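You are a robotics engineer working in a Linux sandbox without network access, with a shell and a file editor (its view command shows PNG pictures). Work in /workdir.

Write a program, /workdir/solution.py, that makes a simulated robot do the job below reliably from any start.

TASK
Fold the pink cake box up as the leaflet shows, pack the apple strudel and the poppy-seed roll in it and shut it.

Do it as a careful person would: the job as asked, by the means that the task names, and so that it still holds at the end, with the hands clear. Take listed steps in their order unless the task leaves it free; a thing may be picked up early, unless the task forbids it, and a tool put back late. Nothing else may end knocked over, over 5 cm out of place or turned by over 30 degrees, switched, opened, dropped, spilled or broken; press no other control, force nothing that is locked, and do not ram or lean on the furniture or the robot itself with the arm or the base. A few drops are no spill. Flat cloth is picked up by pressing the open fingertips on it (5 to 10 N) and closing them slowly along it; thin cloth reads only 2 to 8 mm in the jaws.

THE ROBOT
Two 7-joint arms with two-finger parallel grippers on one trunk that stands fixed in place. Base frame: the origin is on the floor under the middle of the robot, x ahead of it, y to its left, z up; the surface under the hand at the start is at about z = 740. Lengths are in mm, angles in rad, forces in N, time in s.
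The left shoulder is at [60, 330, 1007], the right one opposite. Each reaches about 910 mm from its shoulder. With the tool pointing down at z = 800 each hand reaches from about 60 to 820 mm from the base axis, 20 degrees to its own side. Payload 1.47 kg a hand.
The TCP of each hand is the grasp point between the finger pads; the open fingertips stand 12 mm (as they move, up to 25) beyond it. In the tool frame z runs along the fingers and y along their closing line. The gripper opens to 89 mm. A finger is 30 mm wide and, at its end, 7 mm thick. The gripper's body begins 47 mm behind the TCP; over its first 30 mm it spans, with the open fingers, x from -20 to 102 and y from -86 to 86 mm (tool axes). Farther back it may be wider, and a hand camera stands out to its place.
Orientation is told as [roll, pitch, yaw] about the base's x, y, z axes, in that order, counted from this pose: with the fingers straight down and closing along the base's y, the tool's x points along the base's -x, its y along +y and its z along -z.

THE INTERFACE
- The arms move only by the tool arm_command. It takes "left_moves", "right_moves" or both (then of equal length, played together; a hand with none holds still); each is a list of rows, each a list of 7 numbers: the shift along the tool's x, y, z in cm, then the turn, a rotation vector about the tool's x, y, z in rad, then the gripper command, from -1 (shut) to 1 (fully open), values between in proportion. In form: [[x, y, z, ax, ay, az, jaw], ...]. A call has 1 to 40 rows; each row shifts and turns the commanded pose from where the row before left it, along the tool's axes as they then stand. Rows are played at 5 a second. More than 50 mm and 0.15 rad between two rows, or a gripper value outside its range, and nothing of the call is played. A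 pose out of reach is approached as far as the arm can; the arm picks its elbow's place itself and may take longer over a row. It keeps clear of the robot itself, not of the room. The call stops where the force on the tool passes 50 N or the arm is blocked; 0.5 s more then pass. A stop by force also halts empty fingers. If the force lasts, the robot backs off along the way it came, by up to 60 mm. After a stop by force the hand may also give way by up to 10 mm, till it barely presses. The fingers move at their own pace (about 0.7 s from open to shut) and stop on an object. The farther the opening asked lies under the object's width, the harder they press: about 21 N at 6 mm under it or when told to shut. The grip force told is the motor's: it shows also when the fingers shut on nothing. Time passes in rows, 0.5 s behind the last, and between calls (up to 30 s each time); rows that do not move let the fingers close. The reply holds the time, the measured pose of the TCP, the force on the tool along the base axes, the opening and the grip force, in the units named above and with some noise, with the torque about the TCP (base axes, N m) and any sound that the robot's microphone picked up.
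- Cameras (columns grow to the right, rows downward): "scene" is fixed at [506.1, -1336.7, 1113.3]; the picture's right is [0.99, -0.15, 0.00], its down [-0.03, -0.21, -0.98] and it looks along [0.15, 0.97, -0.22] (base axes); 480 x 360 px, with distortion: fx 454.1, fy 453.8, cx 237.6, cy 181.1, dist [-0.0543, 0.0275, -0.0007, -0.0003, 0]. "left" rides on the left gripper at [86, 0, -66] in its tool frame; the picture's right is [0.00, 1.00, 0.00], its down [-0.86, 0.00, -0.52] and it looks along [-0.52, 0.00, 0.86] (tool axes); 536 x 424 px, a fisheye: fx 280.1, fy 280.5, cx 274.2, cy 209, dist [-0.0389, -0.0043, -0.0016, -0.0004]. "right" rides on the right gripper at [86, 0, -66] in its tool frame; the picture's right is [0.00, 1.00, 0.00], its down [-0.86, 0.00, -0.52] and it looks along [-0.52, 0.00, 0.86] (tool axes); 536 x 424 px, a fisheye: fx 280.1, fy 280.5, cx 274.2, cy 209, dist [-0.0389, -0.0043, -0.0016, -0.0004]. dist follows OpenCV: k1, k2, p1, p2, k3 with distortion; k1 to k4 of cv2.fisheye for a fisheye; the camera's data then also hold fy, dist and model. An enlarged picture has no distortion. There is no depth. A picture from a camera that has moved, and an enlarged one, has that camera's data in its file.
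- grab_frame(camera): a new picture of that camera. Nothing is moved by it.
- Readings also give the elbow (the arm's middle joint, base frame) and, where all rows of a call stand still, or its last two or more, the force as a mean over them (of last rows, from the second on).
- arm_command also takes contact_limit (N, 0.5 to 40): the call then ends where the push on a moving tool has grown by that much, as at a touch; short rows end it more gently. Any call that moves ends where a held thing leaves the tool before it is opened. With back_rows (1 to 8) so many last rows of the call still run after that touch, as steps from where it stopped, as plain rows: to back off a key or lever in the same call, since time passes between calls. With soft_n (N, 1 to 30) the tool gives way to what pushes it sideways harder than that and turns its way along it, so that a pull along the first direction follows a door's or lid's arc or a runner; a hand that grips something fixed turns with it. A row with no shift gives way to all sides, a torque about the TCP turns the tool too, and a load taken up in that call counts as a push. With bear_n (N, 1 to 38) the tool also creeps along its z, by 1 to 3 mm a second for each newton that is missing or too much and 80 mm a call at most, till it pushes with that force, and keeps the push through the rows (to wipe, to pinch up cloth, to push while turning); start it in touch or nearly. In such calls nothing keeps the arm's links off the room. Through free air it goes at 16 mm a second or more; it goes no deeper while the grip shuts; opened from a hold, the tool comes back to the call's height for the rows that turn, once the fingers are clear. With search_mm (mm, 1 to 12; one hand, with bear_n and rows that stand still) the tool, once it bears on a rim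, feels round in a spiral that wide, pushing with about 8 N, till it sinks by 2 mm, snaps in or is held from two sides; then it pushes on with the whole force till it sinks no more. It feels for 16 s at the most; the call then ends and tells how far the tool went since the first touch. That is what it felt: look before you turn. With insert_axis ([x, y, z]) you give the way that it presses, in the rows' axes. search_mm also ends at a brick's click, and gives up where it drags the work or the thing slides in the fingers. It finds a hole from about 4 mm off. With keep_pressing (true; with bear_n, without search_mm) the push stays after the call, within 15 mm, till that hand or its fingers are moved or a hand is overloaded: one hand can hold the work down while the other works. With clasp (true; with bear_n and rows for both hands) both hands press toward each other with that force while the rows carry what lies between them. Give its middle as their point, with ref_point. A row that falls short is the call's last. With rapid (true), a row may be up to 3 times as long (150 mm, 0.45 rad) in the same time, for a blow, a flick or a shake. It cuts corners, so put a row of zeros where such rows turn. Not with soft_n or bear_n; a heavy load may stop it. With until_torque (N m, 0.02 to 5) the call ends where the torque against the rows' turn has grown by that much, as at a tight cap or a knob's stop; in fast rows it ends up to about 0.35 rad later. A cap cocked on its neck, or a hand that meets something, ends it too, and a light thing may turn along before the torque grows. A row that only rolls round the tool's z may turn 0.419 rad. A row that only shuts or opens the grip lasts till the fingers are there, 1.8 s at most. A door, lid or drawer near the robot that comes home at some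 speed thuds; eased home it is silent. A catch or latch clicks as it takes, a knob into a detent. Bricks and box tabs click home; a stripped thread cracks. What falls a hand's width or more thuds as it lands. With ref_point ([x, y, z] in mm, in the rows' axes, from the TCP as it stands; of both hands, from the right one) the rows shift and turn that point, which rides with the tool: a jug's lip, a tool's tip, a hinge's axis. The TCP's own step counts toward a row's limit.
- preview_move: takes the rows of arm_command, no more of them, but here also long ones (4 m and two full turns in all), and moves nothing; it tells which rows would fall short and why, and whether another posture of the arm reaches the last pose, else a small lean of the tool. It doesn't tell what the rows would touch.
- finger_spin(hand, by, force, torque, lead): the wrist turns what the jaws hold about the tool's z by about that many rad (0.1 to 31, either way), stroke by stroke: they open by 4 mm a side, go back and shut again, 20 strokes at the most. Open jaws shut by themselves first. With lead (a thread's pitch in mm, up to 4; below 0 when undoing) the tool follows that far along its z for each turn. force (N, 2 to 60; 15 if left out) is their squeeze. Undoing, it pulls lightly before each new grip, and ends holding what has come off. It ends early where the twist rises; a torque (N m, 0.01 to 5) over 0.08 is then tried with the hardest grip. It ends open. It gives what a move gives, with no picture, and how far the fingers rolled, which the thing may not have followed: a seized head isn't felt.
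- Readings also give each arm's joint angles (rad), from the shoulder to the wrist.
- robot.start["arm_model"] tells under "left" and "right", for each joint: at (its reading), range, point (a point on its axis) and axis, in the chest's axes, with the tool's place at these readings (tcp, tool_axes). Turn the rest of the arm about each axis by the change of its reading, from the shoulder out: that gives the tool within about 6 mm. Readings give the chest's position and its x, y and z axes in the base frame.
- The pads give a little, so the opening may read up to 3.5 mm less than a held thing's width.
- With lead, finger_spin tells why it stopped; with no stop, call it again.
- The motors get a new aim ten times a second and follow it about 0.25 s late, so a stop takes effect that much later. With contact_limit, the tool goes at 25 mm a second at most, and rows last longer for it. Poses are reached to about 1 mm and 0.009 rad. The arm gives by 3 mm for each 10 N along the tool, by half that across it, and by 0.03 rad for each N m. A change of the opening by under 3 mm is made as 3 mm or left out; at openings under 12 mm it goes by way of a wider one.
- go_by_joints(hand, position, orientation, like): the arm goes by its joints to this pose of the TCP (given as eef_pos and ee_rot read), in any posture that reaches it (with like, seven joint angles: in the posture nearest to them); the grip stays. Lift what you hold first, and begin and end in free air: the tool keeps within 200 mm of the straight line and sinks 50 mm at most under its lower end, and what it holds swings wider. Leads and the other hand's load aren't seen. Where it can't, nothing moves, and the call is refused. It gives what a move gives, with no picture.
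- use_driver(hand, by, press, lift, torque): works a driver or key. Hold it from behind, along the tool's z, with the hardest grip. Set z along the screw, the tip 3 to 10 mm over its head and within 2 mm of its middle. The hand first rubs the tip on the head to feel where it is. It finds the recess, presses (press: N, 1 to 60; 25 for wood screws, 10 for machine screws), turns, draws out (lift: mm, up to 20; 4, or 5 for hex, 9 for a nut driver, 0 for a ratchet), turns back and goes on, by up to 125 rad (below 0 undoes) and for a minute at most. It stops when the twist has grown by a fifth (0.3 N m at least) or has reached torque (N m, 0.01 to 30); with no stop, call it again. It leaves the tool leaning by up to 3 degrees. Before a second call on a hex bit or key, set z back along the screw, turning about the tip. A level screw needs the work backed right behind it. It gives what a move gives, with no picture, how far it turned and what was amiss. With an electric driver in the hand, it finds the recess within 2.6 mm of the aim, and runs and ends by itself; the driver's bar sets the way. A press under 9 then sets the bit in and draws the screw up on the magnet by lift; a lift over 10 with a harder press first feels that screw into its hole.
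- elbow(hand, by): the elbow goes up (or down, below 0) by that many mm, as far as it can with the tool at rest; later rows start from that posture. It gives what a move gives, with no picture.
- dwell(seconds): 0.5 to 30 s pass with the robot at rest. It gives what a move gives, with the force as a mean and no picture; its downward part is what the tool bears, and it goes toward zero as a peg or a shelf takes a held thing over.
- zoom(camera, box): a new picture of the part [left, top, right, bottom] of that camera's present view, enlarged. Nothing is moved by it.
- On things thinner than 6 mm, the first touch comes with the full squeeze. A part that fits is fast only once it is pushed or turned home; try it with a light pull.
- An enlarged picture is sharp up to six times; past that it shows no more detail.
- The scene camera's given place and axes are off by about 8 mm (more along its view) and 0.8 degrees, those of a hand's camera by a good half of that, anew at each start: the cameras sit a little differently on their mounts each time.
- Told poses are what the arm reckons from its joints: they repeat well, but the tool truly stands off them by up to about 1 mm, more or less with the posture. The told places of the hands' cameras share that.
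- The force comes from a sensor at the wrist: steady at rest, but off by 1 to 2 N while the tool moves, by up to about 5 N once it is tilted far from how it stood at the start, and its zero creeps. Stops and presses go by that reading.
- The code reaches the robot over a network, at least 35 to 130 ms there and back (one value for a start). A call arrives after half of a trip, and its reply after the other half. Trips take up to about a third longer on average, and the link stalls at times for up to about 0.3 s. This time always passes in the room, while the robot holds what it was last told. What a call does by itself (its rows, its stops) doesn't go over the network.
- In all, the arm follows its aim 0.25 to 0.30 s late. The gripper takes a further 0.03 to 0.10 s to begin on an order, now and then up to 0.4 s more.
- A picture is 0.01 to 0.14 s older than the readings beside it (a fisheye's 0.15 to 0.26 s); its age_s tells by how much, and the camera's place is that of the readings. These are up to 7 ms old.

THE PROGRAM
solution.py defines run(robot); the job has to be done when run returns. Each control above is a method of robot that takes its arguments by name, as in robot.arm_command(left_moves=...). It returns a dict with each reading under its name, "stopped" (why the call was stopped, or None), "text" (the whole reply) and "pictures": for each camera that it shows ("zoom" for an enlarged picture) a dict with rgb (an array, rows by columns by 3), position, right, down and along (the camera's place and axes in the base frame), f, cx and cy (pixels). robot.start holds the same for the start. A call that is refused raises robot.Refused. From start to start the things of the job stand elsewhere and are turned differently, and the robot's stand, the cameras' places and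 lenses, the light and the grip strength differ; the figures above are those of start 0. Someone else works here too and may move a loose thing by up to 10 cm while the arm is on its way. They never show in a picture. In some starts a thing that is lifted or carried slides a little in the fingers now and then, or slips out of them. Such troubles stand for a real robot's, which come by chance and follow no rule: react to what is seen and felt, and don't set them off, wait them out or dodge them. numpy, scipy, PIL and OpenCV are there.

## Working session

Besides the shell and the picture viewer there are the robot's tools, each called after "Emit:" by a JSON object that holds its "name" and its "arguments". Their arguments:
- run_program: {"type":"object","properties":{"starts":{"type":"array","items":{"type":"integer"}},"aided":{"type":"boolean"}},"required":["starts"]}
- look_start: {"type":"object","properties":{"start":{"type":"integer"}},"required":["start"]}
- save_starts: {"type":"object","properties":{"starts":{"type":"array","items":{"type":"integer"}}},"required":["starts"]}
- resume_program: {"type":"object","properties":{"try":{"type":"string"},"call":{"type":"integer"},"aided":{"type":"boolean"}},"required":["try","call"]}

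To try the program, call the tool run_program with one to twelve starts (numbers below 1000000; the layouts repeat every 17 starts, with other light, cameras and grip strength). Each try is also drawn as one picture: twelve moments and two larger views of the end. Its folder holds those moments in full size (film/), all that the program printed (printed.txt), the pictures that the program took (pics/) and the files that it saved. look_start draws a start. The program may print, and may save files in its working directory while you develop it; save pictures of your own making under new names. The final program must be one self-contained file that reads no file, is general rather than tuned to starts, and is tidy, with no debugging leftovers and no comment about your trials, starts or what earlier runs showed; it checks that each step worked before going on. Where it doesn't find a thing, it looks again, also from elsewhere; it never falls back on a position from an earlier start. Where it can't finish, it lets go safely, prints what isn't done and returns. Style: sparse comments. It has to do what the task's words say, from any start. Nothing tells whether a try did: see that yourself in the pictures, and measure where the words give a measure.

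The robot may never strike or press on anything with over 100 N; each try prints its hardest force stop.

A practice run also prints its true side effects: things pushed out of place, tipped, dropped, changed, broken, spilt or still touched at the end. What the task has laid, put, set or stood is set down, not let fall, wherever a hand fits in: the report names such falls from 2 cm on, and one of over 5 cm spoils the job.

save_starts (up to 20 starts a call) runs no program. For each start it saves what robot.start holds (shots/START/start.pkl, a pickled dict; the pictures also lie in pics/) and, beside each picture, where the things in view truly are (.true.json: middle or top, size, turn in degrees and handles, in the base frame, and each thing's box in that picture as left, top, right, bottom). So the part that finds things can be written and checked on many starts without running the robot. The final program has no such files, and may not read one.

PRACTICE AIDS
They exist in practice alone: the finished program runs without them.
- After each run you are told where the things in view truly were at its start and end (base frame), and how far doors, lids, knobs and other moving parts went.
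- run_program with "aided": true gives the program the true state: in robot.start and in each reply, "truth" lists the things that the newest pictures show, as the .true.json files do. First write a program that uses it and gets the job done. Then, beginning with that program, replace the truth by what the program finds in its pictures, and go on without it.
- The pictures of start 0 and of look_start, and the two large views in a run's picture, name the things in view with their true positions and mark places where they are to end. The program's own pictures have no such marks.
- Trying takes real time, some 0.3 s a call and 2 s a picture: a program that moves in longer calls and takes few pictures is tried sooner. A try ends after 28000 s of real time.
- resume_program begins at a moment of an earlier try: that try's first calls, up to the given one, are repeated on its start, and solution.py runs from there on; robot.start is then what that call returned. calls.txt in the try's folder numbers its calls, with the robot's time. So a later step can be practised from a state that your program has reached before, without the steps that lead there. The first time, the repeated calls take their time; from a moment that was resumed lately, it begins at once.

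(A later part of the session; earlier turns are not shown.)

```bash
cd /workdir; cut -c1-180 runs/060_start0/printed.txt | head -64; cat runs/050_start8/printed.txt | cut -c1-250;  cat runs/049_start8/printed.txt | cut -c1-250; tail -n 22 runs/050_start8/solution.py
```

```text
    v1 pink  share=0.99 doubt=1.2 err=[ 1.   2.2 -0.2] front wall=89/0 far front ear=90/0
    v2 poppy share=0.77 doubt=1.6 err=[ 3.5 -3.2  0. ] -1
    v2 poppy share=0.52 doubt=1.8 err=[  4.9  -3.9 -14. ] -1
    v3 poppy share=0.88 doubt=1.0 err=[-0.   1.1  0. ] -1
   grip 47.2 2.8 [0.8 0.1 2.6]
    v4 poppy share=0.60 doubt=2.2 err=[-2.3 -2.   2. ] -0
    v4 pink  share=0.96 doubt=1.4 err=[-0.2 -0.2 -0.6]
  STOP stopped in row 11 (left hand): the force on the tool changed by as much as was asked; the commanded pose now lies on the row's line, as far along as the tool got
664 down p=[  1.9 -41.6  32.9] e=[0.1 0.  0.1] F=[-0.4  0.2 -2.1] w=46.7 lidflap=102 Rlidwing=89 lid=30 Llidwing=98 Rbear=84 Rside=90 bwall=31 Lbear=86 walltop=92 Rfear=90 Lside=90
    v5 pink  share=1.00 doubt=1.2 err=[ 1.   2.5 -0.2] 
    v6 poppy share=0.89 doubt=1.3 err=[2.3 1.5 0. ] -0
    v7 pink  share=0.99 doubt=1.1 err=[ 0.8  2.4 -0.2] 
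    v8 apple share=0.85 doubt=1.4 err=[-2.1  2.6  0. ] -1
    v8 apple share=0.68 doubt=1.6 err=[ -3.7   5.3 -14. ] -0
    v9 apple share=0.86 doubt=1.0 err=[ 0.7 -0.1  0. ] -1
   grip 47.2 3.2 [-0.6  0.3  1.5]
    v10 apple share=0.71 doubt=1.1 err=[1.8 3.3 1. ] -0
    v10 pink  share=1.00 doubt=0.6 err=[-0.4  0.9 -0.5]
  STOP stopped in row 11 (left hand): the force on the tool changed by as much as was asked; the commanded pose now lies on the row's line, as far along as the tool got
726 down p=[-3.3 32.1 40.6] e=[-0.1  0.2  0.9] F=[-0.6  0.1 -1.9] w=46.7  |532 -128 -1
    v11 pink  share=1.00 doubt=1.2 err=[ 0.8  2.4 -0.2] 
    v12 apple share=0.82 doubt=1.5 err=[-3.5  1.   0. ] -1
    v13 pink  share=1.00 doubt=1.1 err=[ 0.9  2.3 -0.2] 
    v14 pink  share=0.87 doubt=1.3 err=[-0.5 -1.  -0.3]
773 lid up p=[   0.1 -165.5   80.7] e=[0.1 0.2 0.4] F=[ 0.1 -2.4  1.1] w=0.0 lid=37 Rbear=86 bwall=42 |532 -128 -1
775 wall up p=[   0.6 -131.8   96.4] e=[ 0.6 -0.2  0. ] F=[ 0.2 -2.7 -0.1] w=0.0 lid=43 Rbear=88 bwall=63 Lbear=88 |532 -128 -1
777 wall up p=[   0.3 -110.3   99.5] e=[ 0.3 -0.   0.3] F=[ 0.3 -2.6  1.8] w=0.0 lid=51 bwall=73 |532 -127 -1
778 wall up p=[ -0.1 -92.4  98. ] e=[-0.1 -0.3  0.3] F=[-0.2 -3.   0.1] w=0.0 lid=54 bwall=83 |532 -127 -1
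779 wall up p=[  0.3 -80.3  95.7] e=[0.3 0.2 0.9] F=[ 0.3 -2.4  1. ] w=0.0 Rbear=90 bwall=90 Lbear=90 |532 -127 -1
781 lid down p=[  0.3 -68.4  89.8] e=[ 0.3 -0.4  1.1] F=[ 0.4 -3.2  1.9] w=0.0 lid=69 |532 -127 -1
782 lid down p=[  0.1 -58.6  82. ] e=[0.1 0.2 0.3] F=[-0.6 -2.7  1.5] w=0.0 lid=81 |532 -127 -1
784 lid down p=[ -0.1 -53.5  75.6] e=[-0.1  0.6  1.2] F=[ 0.5 -2.4  1.3] w=0.0 lid=90 |532 -127 -1
788 pressed p=[-0.8 59.1 69.1] e=[2.  0.8 6.7] F=[-1.  -2.2 10.4] w=0.0 lid=92 |532 -127 -1
971 waited p=[-0.3 59.5 69.1] e=[2.5 1.2 6.7] F=[ 0.  -1.9 10. ] w=0.0  |533 -127 -1
    v15 pink  share=0.98 doubt=1.5 err=[ 0.   0.8 -0.1] near back ear=82/87 far back ear=83/87
    v16 pink  share=0.89 doubt=1.2 err=[-1.4 -1.3 -0.3]
1006 lid up p=[   0.1 -165.7   80. ] e=[ 0.1  0.1 -0.3] F=[ 0.1 -1.9  0.6] w=0.0 lid=57 Rbear=87 bwall=52 Lbear=87 |533 -127 -1
1008 wall up p=[   0.1 -131.4   96.3] e=[ 0.1  0.2 -0.1] F=[ 0.  -2.2  0.6] w=0.0 bwall=55 |533 -127 -1
1010 wall up p=[   0.8 -110.7  100.5] e=[ 0.8 -0.5  1.3] F=[ 0.8 -4.4  1.6] w=0.0 lid=60 Rbear=92 bwall=64 Lbear=90 |533 -124 -1
1011 wall up p=[  1.4 -92.2 101.3] e=[ 1.4 -0.1  3.6] F=[ 0.8 -3.7  4.4] w=0.0 Rlidwing=87 lid=58 Rbear=110 bwall=75 |534 -120 -1
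1012 wall up p=[  1.4 -80.7  98.6] e=[ 1.4 -0.3  3.8] F=[ 0.8 -3.9  4.4] w=0.0 bwall=82 |534 -120 -1
1014 lid down p=[ -0.4 -68.3  88.9] e=[-0.4 -0.3  0.2] F=[-0.  -2.8  0.6] w=0.0 lid=75 Rbear=89 bwall=86 |532 -124 -1
1015 lid down p=[ -0.1 -58.4  82.5] e=[-0.1  0.3  0.8] F=[-0.3 -2.1  1. ] w=0.0 lid=82 bwall=89 |532 -124 -1
1016 lid down p=[  0.5 -54.   75.6] e=[ 0.5 -0.   1.2] F=[-0.5 -2.6  2.3] w=0.0 lid=89 |532 -124 -1
1020 pressed p=[-1.1 59.  69.3] e=[1.7 0.8 6.9] F=[-0.3 -1.6 10.2] w=0.0 lid=93 |532 -124 -1
1204 waited p=[-0.9 58.7 69.3] e=[1.9 0.5 6.9] F=[-0.2 -1.9 10.2] w=0.0  |532 -125 -1
    v17 pink  share=0.97 doubt=1.5 err=[ 0.8  0.2 -0.2] near back ear=82/87 far back ear=83/87
    v18 pink  share=0.86 doubt=1.3 err=[-0.3 -1.  -0.5]
1239 lid up p=[   0.1 -165.6   80.3] e=[ 0.1  0.1 -0. ] F=[-0.1 -2.2  0.4] w=0.0 lid=58 Rbear=87 bwall=52 Lbear=87 |532 -125 -1
1240 wall up p=[   0.2 -131.3   96.5] e=[0.2 0.3 0.1] F=[-0.1 -2.1  0.5] w=0.0 bwall=55 |532 -125 -1
1242 wall up p=[   0.9 -111.7  100.6] e=[ 0.9 -1.5  1.4] F=[ 0.3 -5.6  2.2] w=0.0 lid=61 Rbear=91 bwall=64 Lbear=91 |533 -122 -1
1243 wall up p=[  2.  -93.  101.5] e=[ 2.  -0.9  3.8] F=[-0.4 -5.1  5.4] w=0.0 lid=58 Rbear=104 bwall=75 Lbear=102 |534 -120 -1
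1244 wall up p=[  1.5 -80.9  97.9] e=[ 1.5 -0.4  3.1] F=[ 1.2 -3.2  3.1] w=0.0 lid=61 bwall=83 Lbear=89 |534 -121 -1
1246 lid down p=[  0.1 -67.3  89.1] e=[0.1 0.7 0.4] F=[-0.2 -2.   0.9] w=0.0 lid=76 Rbear=89 bwall=86 |533 -123 -1
1247 lid down p=[  0.3 -58.4  81.7] e=[0.3 0.4 0. ] F=[ 0.1 -2.3  0.8] w=0.0 lid=83 bwall=90 |533 -123 -1
1249 lid down p=[ -0.1 -53.6  75.3] e=[-0.1  0.4  0.9] F=[-0.4 -2.7  2.1] w=0.0 lid=90 |533 -123 -1
1253 pressed p=[-0.7 59.3 69. ] e=[2.1 1.  6.6] F=[-0.1 -1.5 10.3] w=0.0 lid=92 |533 -123 -1
1436 waited p=[-0.4 58.9 69. ] e=[2.4 0.7 6.6] F=[ 0.3 -2.2 10.6] w=0.0 walltop=90 innerwall=89 |533 -124 -1
    v19 pink  share=0.97 doubt=1.5 err=[0.6 0.  0.3] near back ear=82/87 far back ear=83/87
    v20 pink  share=0.88 doubt=1.2 err=[-0.8 -1.3  0.1]
1472 lid up p=[  -0.4 -165.8   79.6] e=[-0.4 -0.1 -0.7] F=[ 0.3 -2.3  1. ] w=0.0 lid=57 Rbear=87 bwall=52 Lbear=87 |533 -124 -1
1474 wall up p=[   0.2 -131.6   96.3] e=[ 0.2  0.  -0.1] F=[ 0.3 -2.8  1.1] w=0.0 bwall=55 |533 -124 -1
1475 wall up p=[   0.5 -111.9  100.2] e=[ 0.5 -1.6  1. ] F=[ 0.6 -5.8  2.3] w=0.0 lid=61 Rbear=91 bwall=63 Lbear=91 |534 -121 -1
1477 wall up p=[  1.4 -93.  101.4] e=[ 1.4 -1.   3.7] F=[ 0.9 -5.4  4.9] w=0.0 lid=58 Rbear=101 bwall=75 Lbear=101 |535 -119 0
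idle 81.5 86.2 100.9 [-0.3 -0.5  0. ]
1 84.5 86.6 101.0 [-0.4 -0.4 -0.1]
30 87.6 86.9 100.9 [-0.4 -0.4 -0.1]
90 93.4 88.8 101.0 [-0.3 -0.2 -0.2]
367 front p=[ 0.  60.  75.2] e=[ 0.   0.  -1.2] F=[-0.8 -0.5  0.5] w=0.0 walltop=94 fwall=89 innerwall=86 lidflap=101 lid=90 bwall=90 Lfear=90 Lbear=90 Rbear=90 Llidwing=88 Rlidwing=88 Lside=90 Rside=90 |524 -155 0
368 pressed p=[-1.8 59.  68.8] e=[3.3 2.1 8.4] F=[-0.8  0.2 14.6] w=0.0 lid=92 |524 -155 0
399 waited p=[-1.8 58.9 68.7] e=[3.3 2.  8.3] F=[-0.4  0.2 14.2] w=0.0 lidflap=103 |524 -155 0
400 up p=[ 0.  59.9 75.4] e=[ 0.  -0.1 -1. ] F=[-0.2 -0.4  0.3] w=0.0 lidflap=101 lid=90 |524 -155 0
401 up p=[-0.2 59.9 78.5] e=[-0.2 -0.1 -0.9] F=[-0.4 -0.3  0.2] w=0.0  |524 -155 0
402 up p=[ 0.1 59.8 83.5] e=[ 0.1 -0.2 -0.9] F=[-0.2 -0.3  0.4] w=0.0 bwall=88 |524 -155 0
403 up p=[-0.5 59.8 93.3] e=[-0.5 -0.2 -1.1] F=[-0.3 -0.2  0.2] w=0.0 lid=87 |524 -155 0
404 up p=[ -0.2  59.4 113.2] e=[-0.2 -0.6 -1.2] F=[-0.4 -0.5  0. ] w=0.0 lid=82 bwall=86 |524 -155 0
405 up p=[ -0.1  59.5 153.6] e=[-0.1 -0.5 -0.8] F=[-0.4 -0.3 -0.2] w=0.0  |524 -155 0
406 up p=[ -0.8  59.5 223.4] e=[-0.8 -0.5 -1. ] F=[-0.2 -0.3  0.1] w=0.0  |524 -155 0
def make(robot):
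    robot.start.setdefault('arm_model', MODEL)
    robot.start.setdefault('chest position', [0, 0, 1007.1])
    job = Job(robot); job.note(robot.start)
    job.scene = robot.grab_frame(camera='scene'); job.note(job.scene); job.scene = job.scene['pictures']['scene']
    return job
def sheet(names, out='sheet'):
    ims = [Image.open(n + '.png') for n in names]
    M = Image.new('RGB', (480 * min(len(ims), 3), 360 * ((len(ims) + 2) // 3)))
    for k, im in enumerate(ims): M.paste(im.resize((480, 360)), (k % 3 * 480, k // 3 * 360))
    M.save(out + '.png')
def run(robot):
    job=make(robot); job.locate()
    R=upright(job.box.way(0,-1))
    at=lambda y,z,f=0: job.against('right',(job.box.at(0,y,z+tip_length(0)),R,0),f*Z)
    def show(l): print(l, TRUTH['lid']['now'], TRUTH['back wall']['now'], TRUTH['lid flap']['now'], job.force('right'))
    job.wait(20); snap(job,'f1'); show('idle')
    for t in (1,30,90):
        job.go('right',at(60,100),at(60,50),*[at(60,46,f) for f in (5,10,10)],step=15)
        for _ in range(max(t//30,1)): job.wait(min(t,30))
        job.go('right',at(60,52),at(60,130),step=4); job.wait(2); snap(job,'f2'); show(t)
    sheet(['f1','f2'])
```

View /workdir/runs/060_start0/film.png

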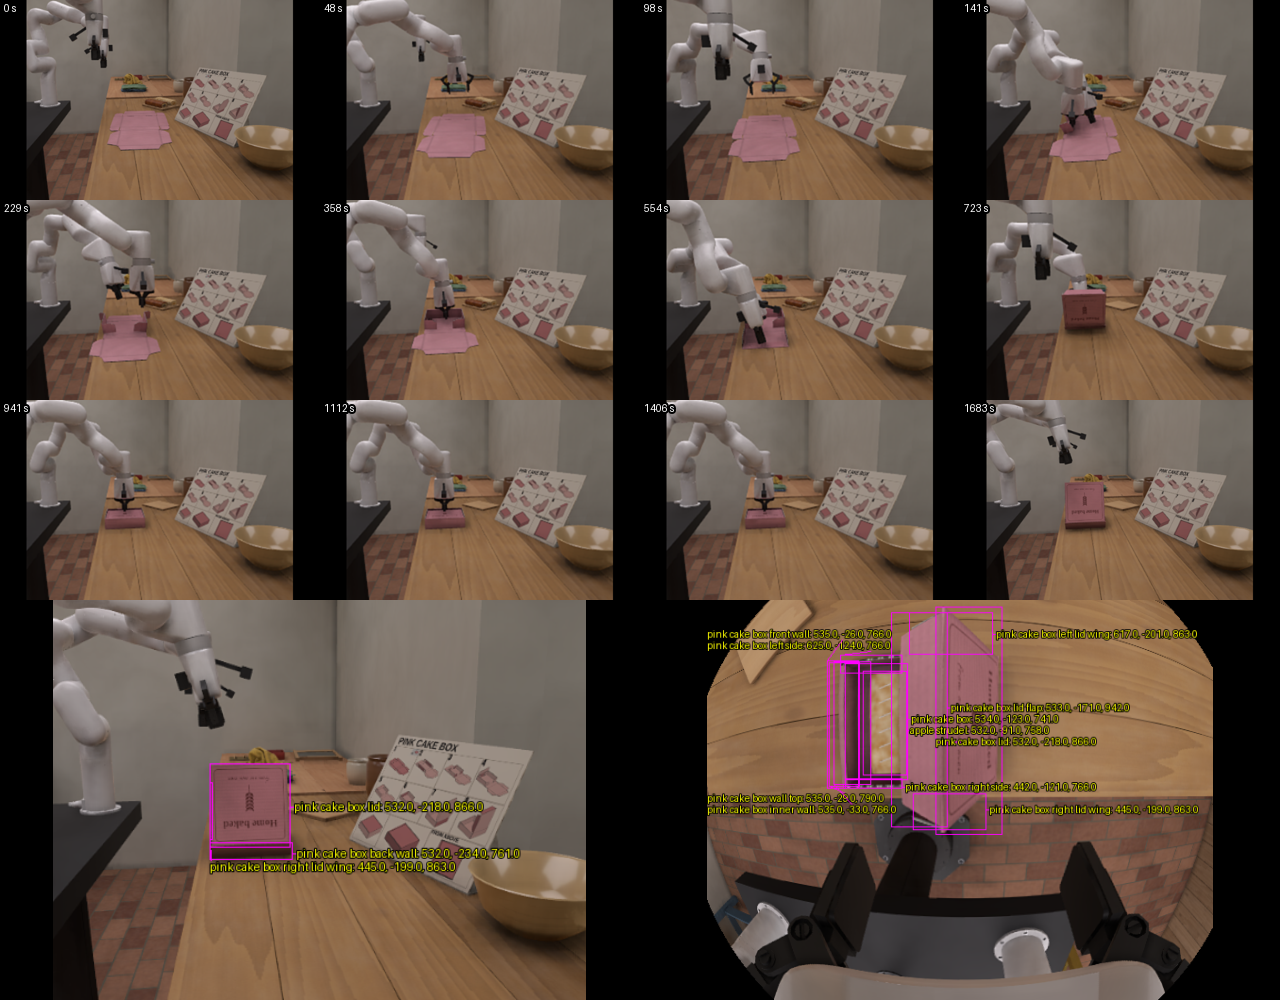

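```bash
cd /workdir; for r in 040 041 042 043 044 045 048; do echo "== $r"; cut -c1-200 runs/${r}_start8/printed.txt; done; ls my/*.png runs/00[1-4]*/*.png | head -30
```

```text
== 040
202 hold p=[  40.  -226.    30.2] e=[11.2 -2.4 17.2] F=[ 5.5  0.3 24.9] w=0.0 True walltop=94 fwall=89 Rfear=90 innerwall=85 Lbear=84 Lfear=90 Rbear=87 Rside=90 Lside=90 |523 -157 1
208 pried p=[-110.3 -200.    61. ] e=[-10.2  -4.1   7.5] F=[-11.3   2.3  10. ] w=0.0 2.2 Rlidwing=62 |525 -157 0
218 over p=[ -72.8 -202.3   57.7] e=[-4.4 -2.9  2.5] F=[-3.2 -1.9  2.3] w=0.0 Rlidwing=124 |525 -157 0
221 folded  Rlidwing=72 |525 -157 0
229 hold p=[ -28.8 -186.2   30.7] e=[ -1.4 -10.7  28. ] F=[-7.1  1.6 26.3] w=0.0 True  |524 -157 0
234 pried p=[ 106.6 -201.4   60.3] e=[ 9.6 -1.4 11. ] F=[12.1 -1.4  9.8] w=0.0 2.2 Llidwing=59 |525 -158 0
244 over p=[  69.  -250.5   56.4] e=[2.2 1.2 3. ] F=[1.7 1.1 3.8] w=0.0 Llidwing=125 |525 -158 0
246 folded  Llidwing=72 |525 -158 0
254 pried p=[ -25.1 -349.6   58.1] e=[ 1.9 -8.3  8.2] F=[ -0.5 -11.7  12.1] w=0.0 2.9 lidflap=60 |525 -158 0
265 over p=[ -28.  -295.2   31.1] e=[ 1.9 -1.2  9.7] F=[-5.8 -2.5 19.7] w=0.0 lidflap=172 |525 -158 0
266 folded  lidflap=101 |525 -158 0
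274 hold p=[ 3.2 36.8 30.6] e=[ 7.8 -2.7 19.9] F=[-0.1  3.6 23.8] w=0.0 True  |524 -157 0
276 lid push p=[   0.4 -334.    24.8] e=[-0.5 -7.3  1.5] F=[ -1.3 -10.3   2.5] w=0.0 lidflap=144 |524 -157 0
278 lid up p=[   0.3 -323.3   69.7] e=[0.1 0.3 0.1] F=[-0.4 -0.4  0.1] w=0.0 lidflap=102 |524 -157 0
280 lid up p=[  -1.  -300.2  130.8] e=[-0.2  0.8 -0.2] F=[-0.4 -0.3  0.1] w=0.0  |524 -157 0
281 lid up p=[  -1.9 -250.4  187.9] e=[-0.6  0.7 -0.1] F=[-0.5 -0.5  0.4] w=0.0  |524 -157 0
284 lid up p=[  0.2 -70.5 236.1] e=[0.2 0.3 0. ] F=[-0.5 -0.4  0.3] w=0.0  |524 -157 0
292 lid free p=[  -0.4 -314.3  200.6] e=[-0.5 -0.3 -0.3] F=[-0.5 -0.5  0. ] w=0.0  |524 -157 0
293 lid done   |524 -157 0
== 041
276 hold p=[ 2.9 36.6 30.9] e=[ 7.1 -3.2 20. ] F=[ 0.2  3.9 23.9] w=0.0 True lidflap=101 Rlidwing=72 Rbear=87 Lbear=84 Llidwing=72 Rside=90 Lside=90 walltop=94 innerwall=85 Rfear=90 fwall=89 |524 -157
278 lid push p=[   0.1 -342.1   25.4] e=[-0.9 -8.7  1.2] F=[  0.4 -12.9   0.1] w=0.0 lidflap=108 |524 -157 0
280 lid up p=[  -0.3 -337.1   71.8] e=[-0.7 -7.2  1.4] F=[ -1.1 -11.1   2. ] w=0.0 lidflap=110 lid=10 |524 -157 0
281 lid up p=[  -0.2 -312.1  130.9] e=[ 0.4 -3.7  1.8] F=[ 0.4 -5.7  3. ] w=0.0 lidflap=102 lid=35 |524 -157 0
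283 lid up p=[  -1.9 -259.1  184.5] e=[-0.7 -0.7 -0.3] F=[ 0.7 -2.   1.1] w=0.0 lid=50 |524 -157 0
285 lid up p=[ -0.1 -78.9 235.1] e=[-0.1 -0.2  0.4] F=[-0.6 -0.3  0.4] w=0.0 lid=12 |524 -157 0
294 lid free p=[  -0.1 -321.   197.7] e=[-0.2  0.3  0.1] F=[-0.5 -0.4  0.3] w=0.0 Lfear=90 |524 -157 0
296 lid done   |524 -157 0
== 042
277 hold p=[ 2.  35.7 30.8] e=[ 5.7 -3.2 17.3] F=[ 0.6  3.  20.3] w=0.0 True lidflap=101 Rlidwing=72 Rbear=87 Lbear=84 Llidwing=72 Rside=90 Lside=90 walltop=94 innerwall=85 Lfear=90 |524 -157 0
283 pried p=[  -0.6 -246.5  186.3] e=[ 1.3 -3.2  4.5] F=[ 1.  -5.8  7.9] w=0.0 1.8 lid=61 |524 -157 0
284 lid pried  lid=21 |524 -157 0
287 lid under p=[  -0.7 -323.3   33.7] e=[-0.7 -0.7 -0.8] F=[-1.  -1.2  0.2] w=0.0  |524 -157 0
288 lid up p=[  -0.8 -295.2  104.3] e=[-0.8 -0.  -0.7] F=[-0.8 -1.2  0.1] w=0.0 lid=35 bwall=4 |524 -157 0
289 lid up p=[  -0.8 -241.8  173.1] e=[-0.8 -0.4 -0.6] F=[-0.7 -1.4  0.4] w=0.0 lid=54 bwall=11 |524 -157 0
291 lid up p=[  -0.8 -164.8  215.1] e=[-0.8 -0.7 -0.7] F=[-0.9 -2.   1.1] w=0.0 lid=77 bwall=9 |524 -157 0
292 lid up p=[ -0.7 -78.1 219.9] e=[-0.7 -0.3 -0.2] F=[-0.4 -0.3  0.3] w=0.0 lid=26 bwall=0 |524 -157 0
301 lid free p=[  -0.4 -362.6  135.8] e=[-0.4  0.3 -0.5] F=[-0.6 -0.3  0.1] w=0.0 lidflap=96 lid=18 fwall=89 |524 -157 0
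303 lid done   |524 -157 0
== 043
202 hold p=[  40.  -226.    30.2] e=[11.2 -2.4 17.2] F=[ 5.5  0.3 24.9] w=0.0 True walltop=94 fwall=89 Rfear=90 innerwall=85 Lbear=84 Rbear=87 Rside=90 Lside=90 |523 -157 1
208 pried p=[-110.6 -200.1   60.8] e=[-10.5  -4.2   7.3] F=[-11.9   3.9  10.5] w=0.0 2.1 Rlidwing=61 |525 -157 0
219 over p=[ -61.7 -201.6   46.2] e=[-1.8 -2.1  4.1] F=[-1.9 -2.1  3.1] w=0.0 Rlidwing=151 |525 -157 0
220 folded  Rlidwing=88 |525 -157 0
228 hold p=[ -28.7 -185.4   30.8] e=[ -1.9 -10.   28.5] F=[-7.2  0.9 25.4] w=0.0 True  |525 -157 0
233 pried p=[ 106.5 -201.2   60.5] e=[ 9.5 -1.2 11.2] F=[12.1 -0.9  9.7] w=0.0 2.0 Llidwing=59 |525 -157 0
244 over p=[  59.1 -251.5   45. ] e=[2.4 0.3 3.5] F=[0.3 0.5 4. ] w=0.0 Llidwing=152 |525 -157 0
246 folded  Llidwing=88 |525 -157 0
255 pried p=[ -24.8 -349.9   58.3] e=[ 2.2 -8.6  8.4] F=[ -2.2 -11.8  13.1] w=0.0 2.3 lidflap=61 |525 -157 0
265 over p=[ -26.4 -297.1   31.5] e=[ 1.8 -1.3  6. ] F=[-1.8 -1.9 10.4] w=0.0 lidflap=172 |525 -157 0
267 folded  lidflap=101 |525 -157 0
277 hold p=[-17.   37.1  30.7] e=[ 6.1 -2.3 17.5] F=[ 0.6  3.7 20.8] w=0.0 True  |524 -157 0
283 pried p=[  -1.  -245.6  186.8] e=[ 0.9 -3.3  5.1] F=[-0.4 -5.8  8.5] w=0.0 1.9 lid=62 |524 -157 0
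284 lid pried  lid=21 |524 -157 0
287 lid up p=[   1.1 -283.4   58.4] e=[  1.1 -16.3   7.4] F=[ -1.2 -19.6  11.8] w=0.0 lid=32 |524 -156 0
  STOP stopped in row 3 (left hand): the force on the tool passed its limit at 50 N (the readings are from after the stop); the commanded pose is now the measured one
288 lid up p=[   2.8 -275.    58.3] e=[0. 0. 0.] F=[0.3 0.1 0.6] w=0.0 lid=29 |525 -137 0
291 lid up p=[  -0.3 -176.5   69. ] e=[-0.3 -3.7  0. ] F=[-1.  -3.2  1.8] w=0.0 lid=36 |529 -54 -1
292 lid up p=[   0.8 -156.5   73.1] e=[ 0.8 -3.9  1.4] F=[-0.8 -3.8  2.4] w=0.0 lid=38 |531 -34 -1
293 lid up p=[  -0.1 -135.7   59.3] e=[-0.1 -3.  -0.2] F=[-0.8 -3.   1.5] w=0.0 lid=33 Rbear=68 |533 -1 -2
294 lid up p=[   0.5 -125.7   56.3] e=[ 0.5 -5.  -0.2] F=[-1.2 -3.9  2.2] w=0.0  |535 11 -2
301 lid free p=[  -0.5 -255.5  118.1] e=[-0.5 -3.1  0.3] F=[-0.7 -0.3  0.2] w=0.0 lid=22 |535 11 -2
303 lid done   |535 11 -2
== 044
276 hold p=[-17.1  36.7  30.8] e=[ 6.6 -2.3 17.9] F=[-0.5  4.7 22.4] w=0.0 True lidflap=101 Rlidwing=88 Rbear=87 Lbear=84 Llidwing=88 Rside=90 Lside=90 walltop=94 innerwall=85 Rfear=90 fwall=89 |525 -
282 pried p=[  -0.6 -246.4  186.6] e=[ 1.3 -3.1  4.9] F=[ 1.4 -5.2  7. ] w=0.0 1.4 lid=62 |524 -157 0
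284 lid pried  lid=21 |524 -157 0
295 lid up p=[  -0.2 -212.5  163.3] e=[-0.2  0.  -0.1] F=[-0.4 -1.5  0.1] w=0.0 lid=64 |525 -157 0
298 lid up p=[  -0.4 -196.5  105.5] e=[-0.4 -0.2 -0.1] F=[-0.3 -2.   0.4] w=0.0 bwall=10 |525 -157 0
301 lid up p=[  -0.4 -184.7   50. ] e=[-0.4 -1.8 -0.5] F=[-0.6 -5.1  0.3] w=0.0 bwall=8 |525 -157 0
303 lid up p=[  -0.6 -170.2   72.2] e=[-0.6 -0.4  0.2] F=[-0.9 -3.  -0.9] w=0.0 lid=61 bwall=26 |525 -157 0
304 lid up p=[   0.2 -152.6   74. ] e=[ 0.2 -2.   1.3] F=[-1.6 -4.   1.2] w=0.0 lid=84 |525 -157 0
  STOP stopped in row 2 (right hand): the force on the tool changed by as much as was asked; the commanded pose now lies on the row's line, as far along as the tool got
== 045
277 hold p=[-16.9  37.4  30.8] e=[ 6.4 -1.8 17.7] F=[ 0.8  3.5 20.6] w=0.0 True lidflap=101 Rlidwing=88 Rbear=87 Lbear=84 Llidwing=88 Rside=90 Lside=90 walltop=94 innerwall=85 Lfear=90 |524 -157 0
283 pried p=[  -0.9 -245.7  186.9] e=[ 1.  -2.5  5.2] F=[ 0.2 -5.3  7.4] w=0.0 1.6 lid=62 |524 -157 0
284 lid pried  lid=21 |524 -157 0
290 lid up p=[  -0.4 -186.1   50.8] e=[-0.4 -2.5  0.5] F=[-0.6 -4.   0.7] w=0.0 lid=60 bwall=9 |524 -157 0
292 wall up p=[  -0.4 -171.4   71.3] e=[-0.4 -0.6 -0.7] F=[-0.8 -2.9 -1. ] w=0.0 lid=58 bwall=27 |524 -157 0
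293 wall up p=[  -0.1 -152.7   87.7] e=[-0.1 -0.7  0.9] F=[ 0.1 -2.8  0.7] w=0.0 bwall=42 Lbear=86 |524 -157 0
294 wall up p=[  -0.4 -130.8   95.1] e=[-0.4 -1.2  0.8] F=[-0.9 -2.5  0.5] w=0.0 bwall=56 |524 -157 0
296 wall up p=[  -0.2 -112.9   96.8] e=[-0.2 -0.8  1. ] F=[-0.3 -2.7  3. ] w=0.0 Rbear=92 bwall=69 Lbear=93 |524 -157 0
304 lid free p=[  -0.3 -315.5  143.7] e=[-0.3 -0.3  0.1] F=[-0.4 -0.6  0.3] w=0.0 lid=28 Rbear=88 bwall=30 Lbear=85 fwall=89 |524 -157 0
306 lid done   |524 -157 0
== 048
354 lid up p=[   0.  -166.    80.4] e=[ 0.  -0.3  0.1] F=[-0.9 -1.1  0.1] w=0.0 walltop=94 lidflap=101 innerwall=85 fwall=89 Lfear=90 lid=36 Rside=90 Lside=90 Rlidwing=88 Llidwing=88 Rbear=88 Lbear=86
356 wall up p=[   0.1 -131.7   96.7] e=[ 0.1 -0.1  0.3] F=[-0.1 -2.   0.5] w=0.0 lid=42 Lbear=88 bwall=65 |524 -157 0
358 wall up p=[   0.2 -110.1   99.4] e=[0.2 0.1 0.2] F=[-0.7 -1.6  0.3] w=0.0 lid=46 bwall=77 |524 -157 0
359 wall up p=[  0.  -92.5  98.4] e=[ 0.  -0.4  0.7] F=[ 0.3 -1.6  1. ] w=0.0 lid=49 bwall=86 |524 -157 0
360 wall up p=[ -0.4 -80.   95.3] e=[-0.4  0.4  0.5] F=[-1.1 -1.5  1.6] w=0.0 lid=56 Rbear=90 Lbear=90 bwall=90 |524 -156 0
362 lid down p=[  0.1 -68.3  89.1] e=[ 0.1 -0.3  0.4] F=[-0.7 -1.7  2.2] w=0.0 lid=70 |524 -155 0
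363 lid down p=[  0.2 -58.9  81.9] e=[ 0.2 -0.2  0.2] F=[-0.4 -1.1  1.8] w=0.0 lid=82 |524 -155 0
364 lid down p=[  0.4 -54.   75.3] e=[0.4 0.  0.9] F=[-0.8 -0.6  2.7] w=0.0 lid=90 |524 -155 0
366 free p=[ -0.8 -34.5 167.8] e=[-0.8 -0.1  0.5] F=[-0.4 -1.1  0.2] w=0.0 lid=58 bwall=75 |524 -155 0
372 end   |524 -155 0
my/all_left_0.png
my/all_left_1.png
my/all_right_0.png
my/all_right_1.png
my/all_scene_0.png
my/all_scene_1.png
my/blank.png
my/leaf.png
my/m.png
my/m2.png
runs/002_start7/blank.png
runs/002_start7/blank_r1.png
runs/002_start7/blank_r2.png
runs/002_start7/film.png
runs/002_start7/leaf_a.png
runs/002_start7/leaf_all.png
runs/002_start7/leaf_b.png
runs/002_start7/leaf_c.png
runs/002_start7/leaf_d.png
runs/002_start7/leaf_e.png
runs/003_start2/film.png
runs/003_start2/r1.png
runs/003_start2/r2.png
runs/003_start2/r3.png
runs/003_start2/s3.png
runs/003_start2/z1.png
runs/003_start2/z2.png
runs/004_start7/film.png
runs/004_start7/l1.png
runs/004_start7/r1.png
```

View /workdir/runs/002_start7/leaf_all.png

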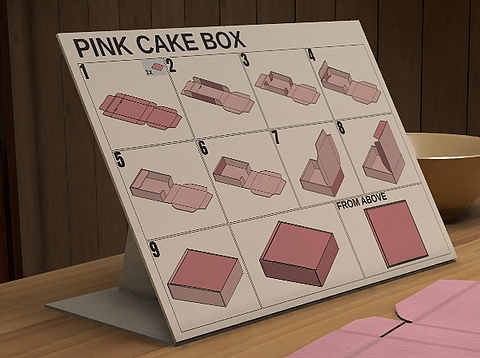

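```bash
cd /workdir; python3 - <<'EOF'
from PIL import Image
ims=[Image.open(f'runs/002_start7/leaf_{k}.png') for k in 'abcde']
print([i.size for i in ims])
M=Image.new('RGB',(1600,1200))
for k,i in enumerate(ims[:4]):
    s=min(800/i.size[0],600/i.size[1]); M.paste(i.resize((int(i.size[0]*s),int(i.size[1]*s)),Image.LANCZOS),(k%2*800,k//2*600))
M.save('my/m.png')
EOF
```

```text
[(480, 358), (480, 358), (480, 358), (480, 358), (480, 358)]
```

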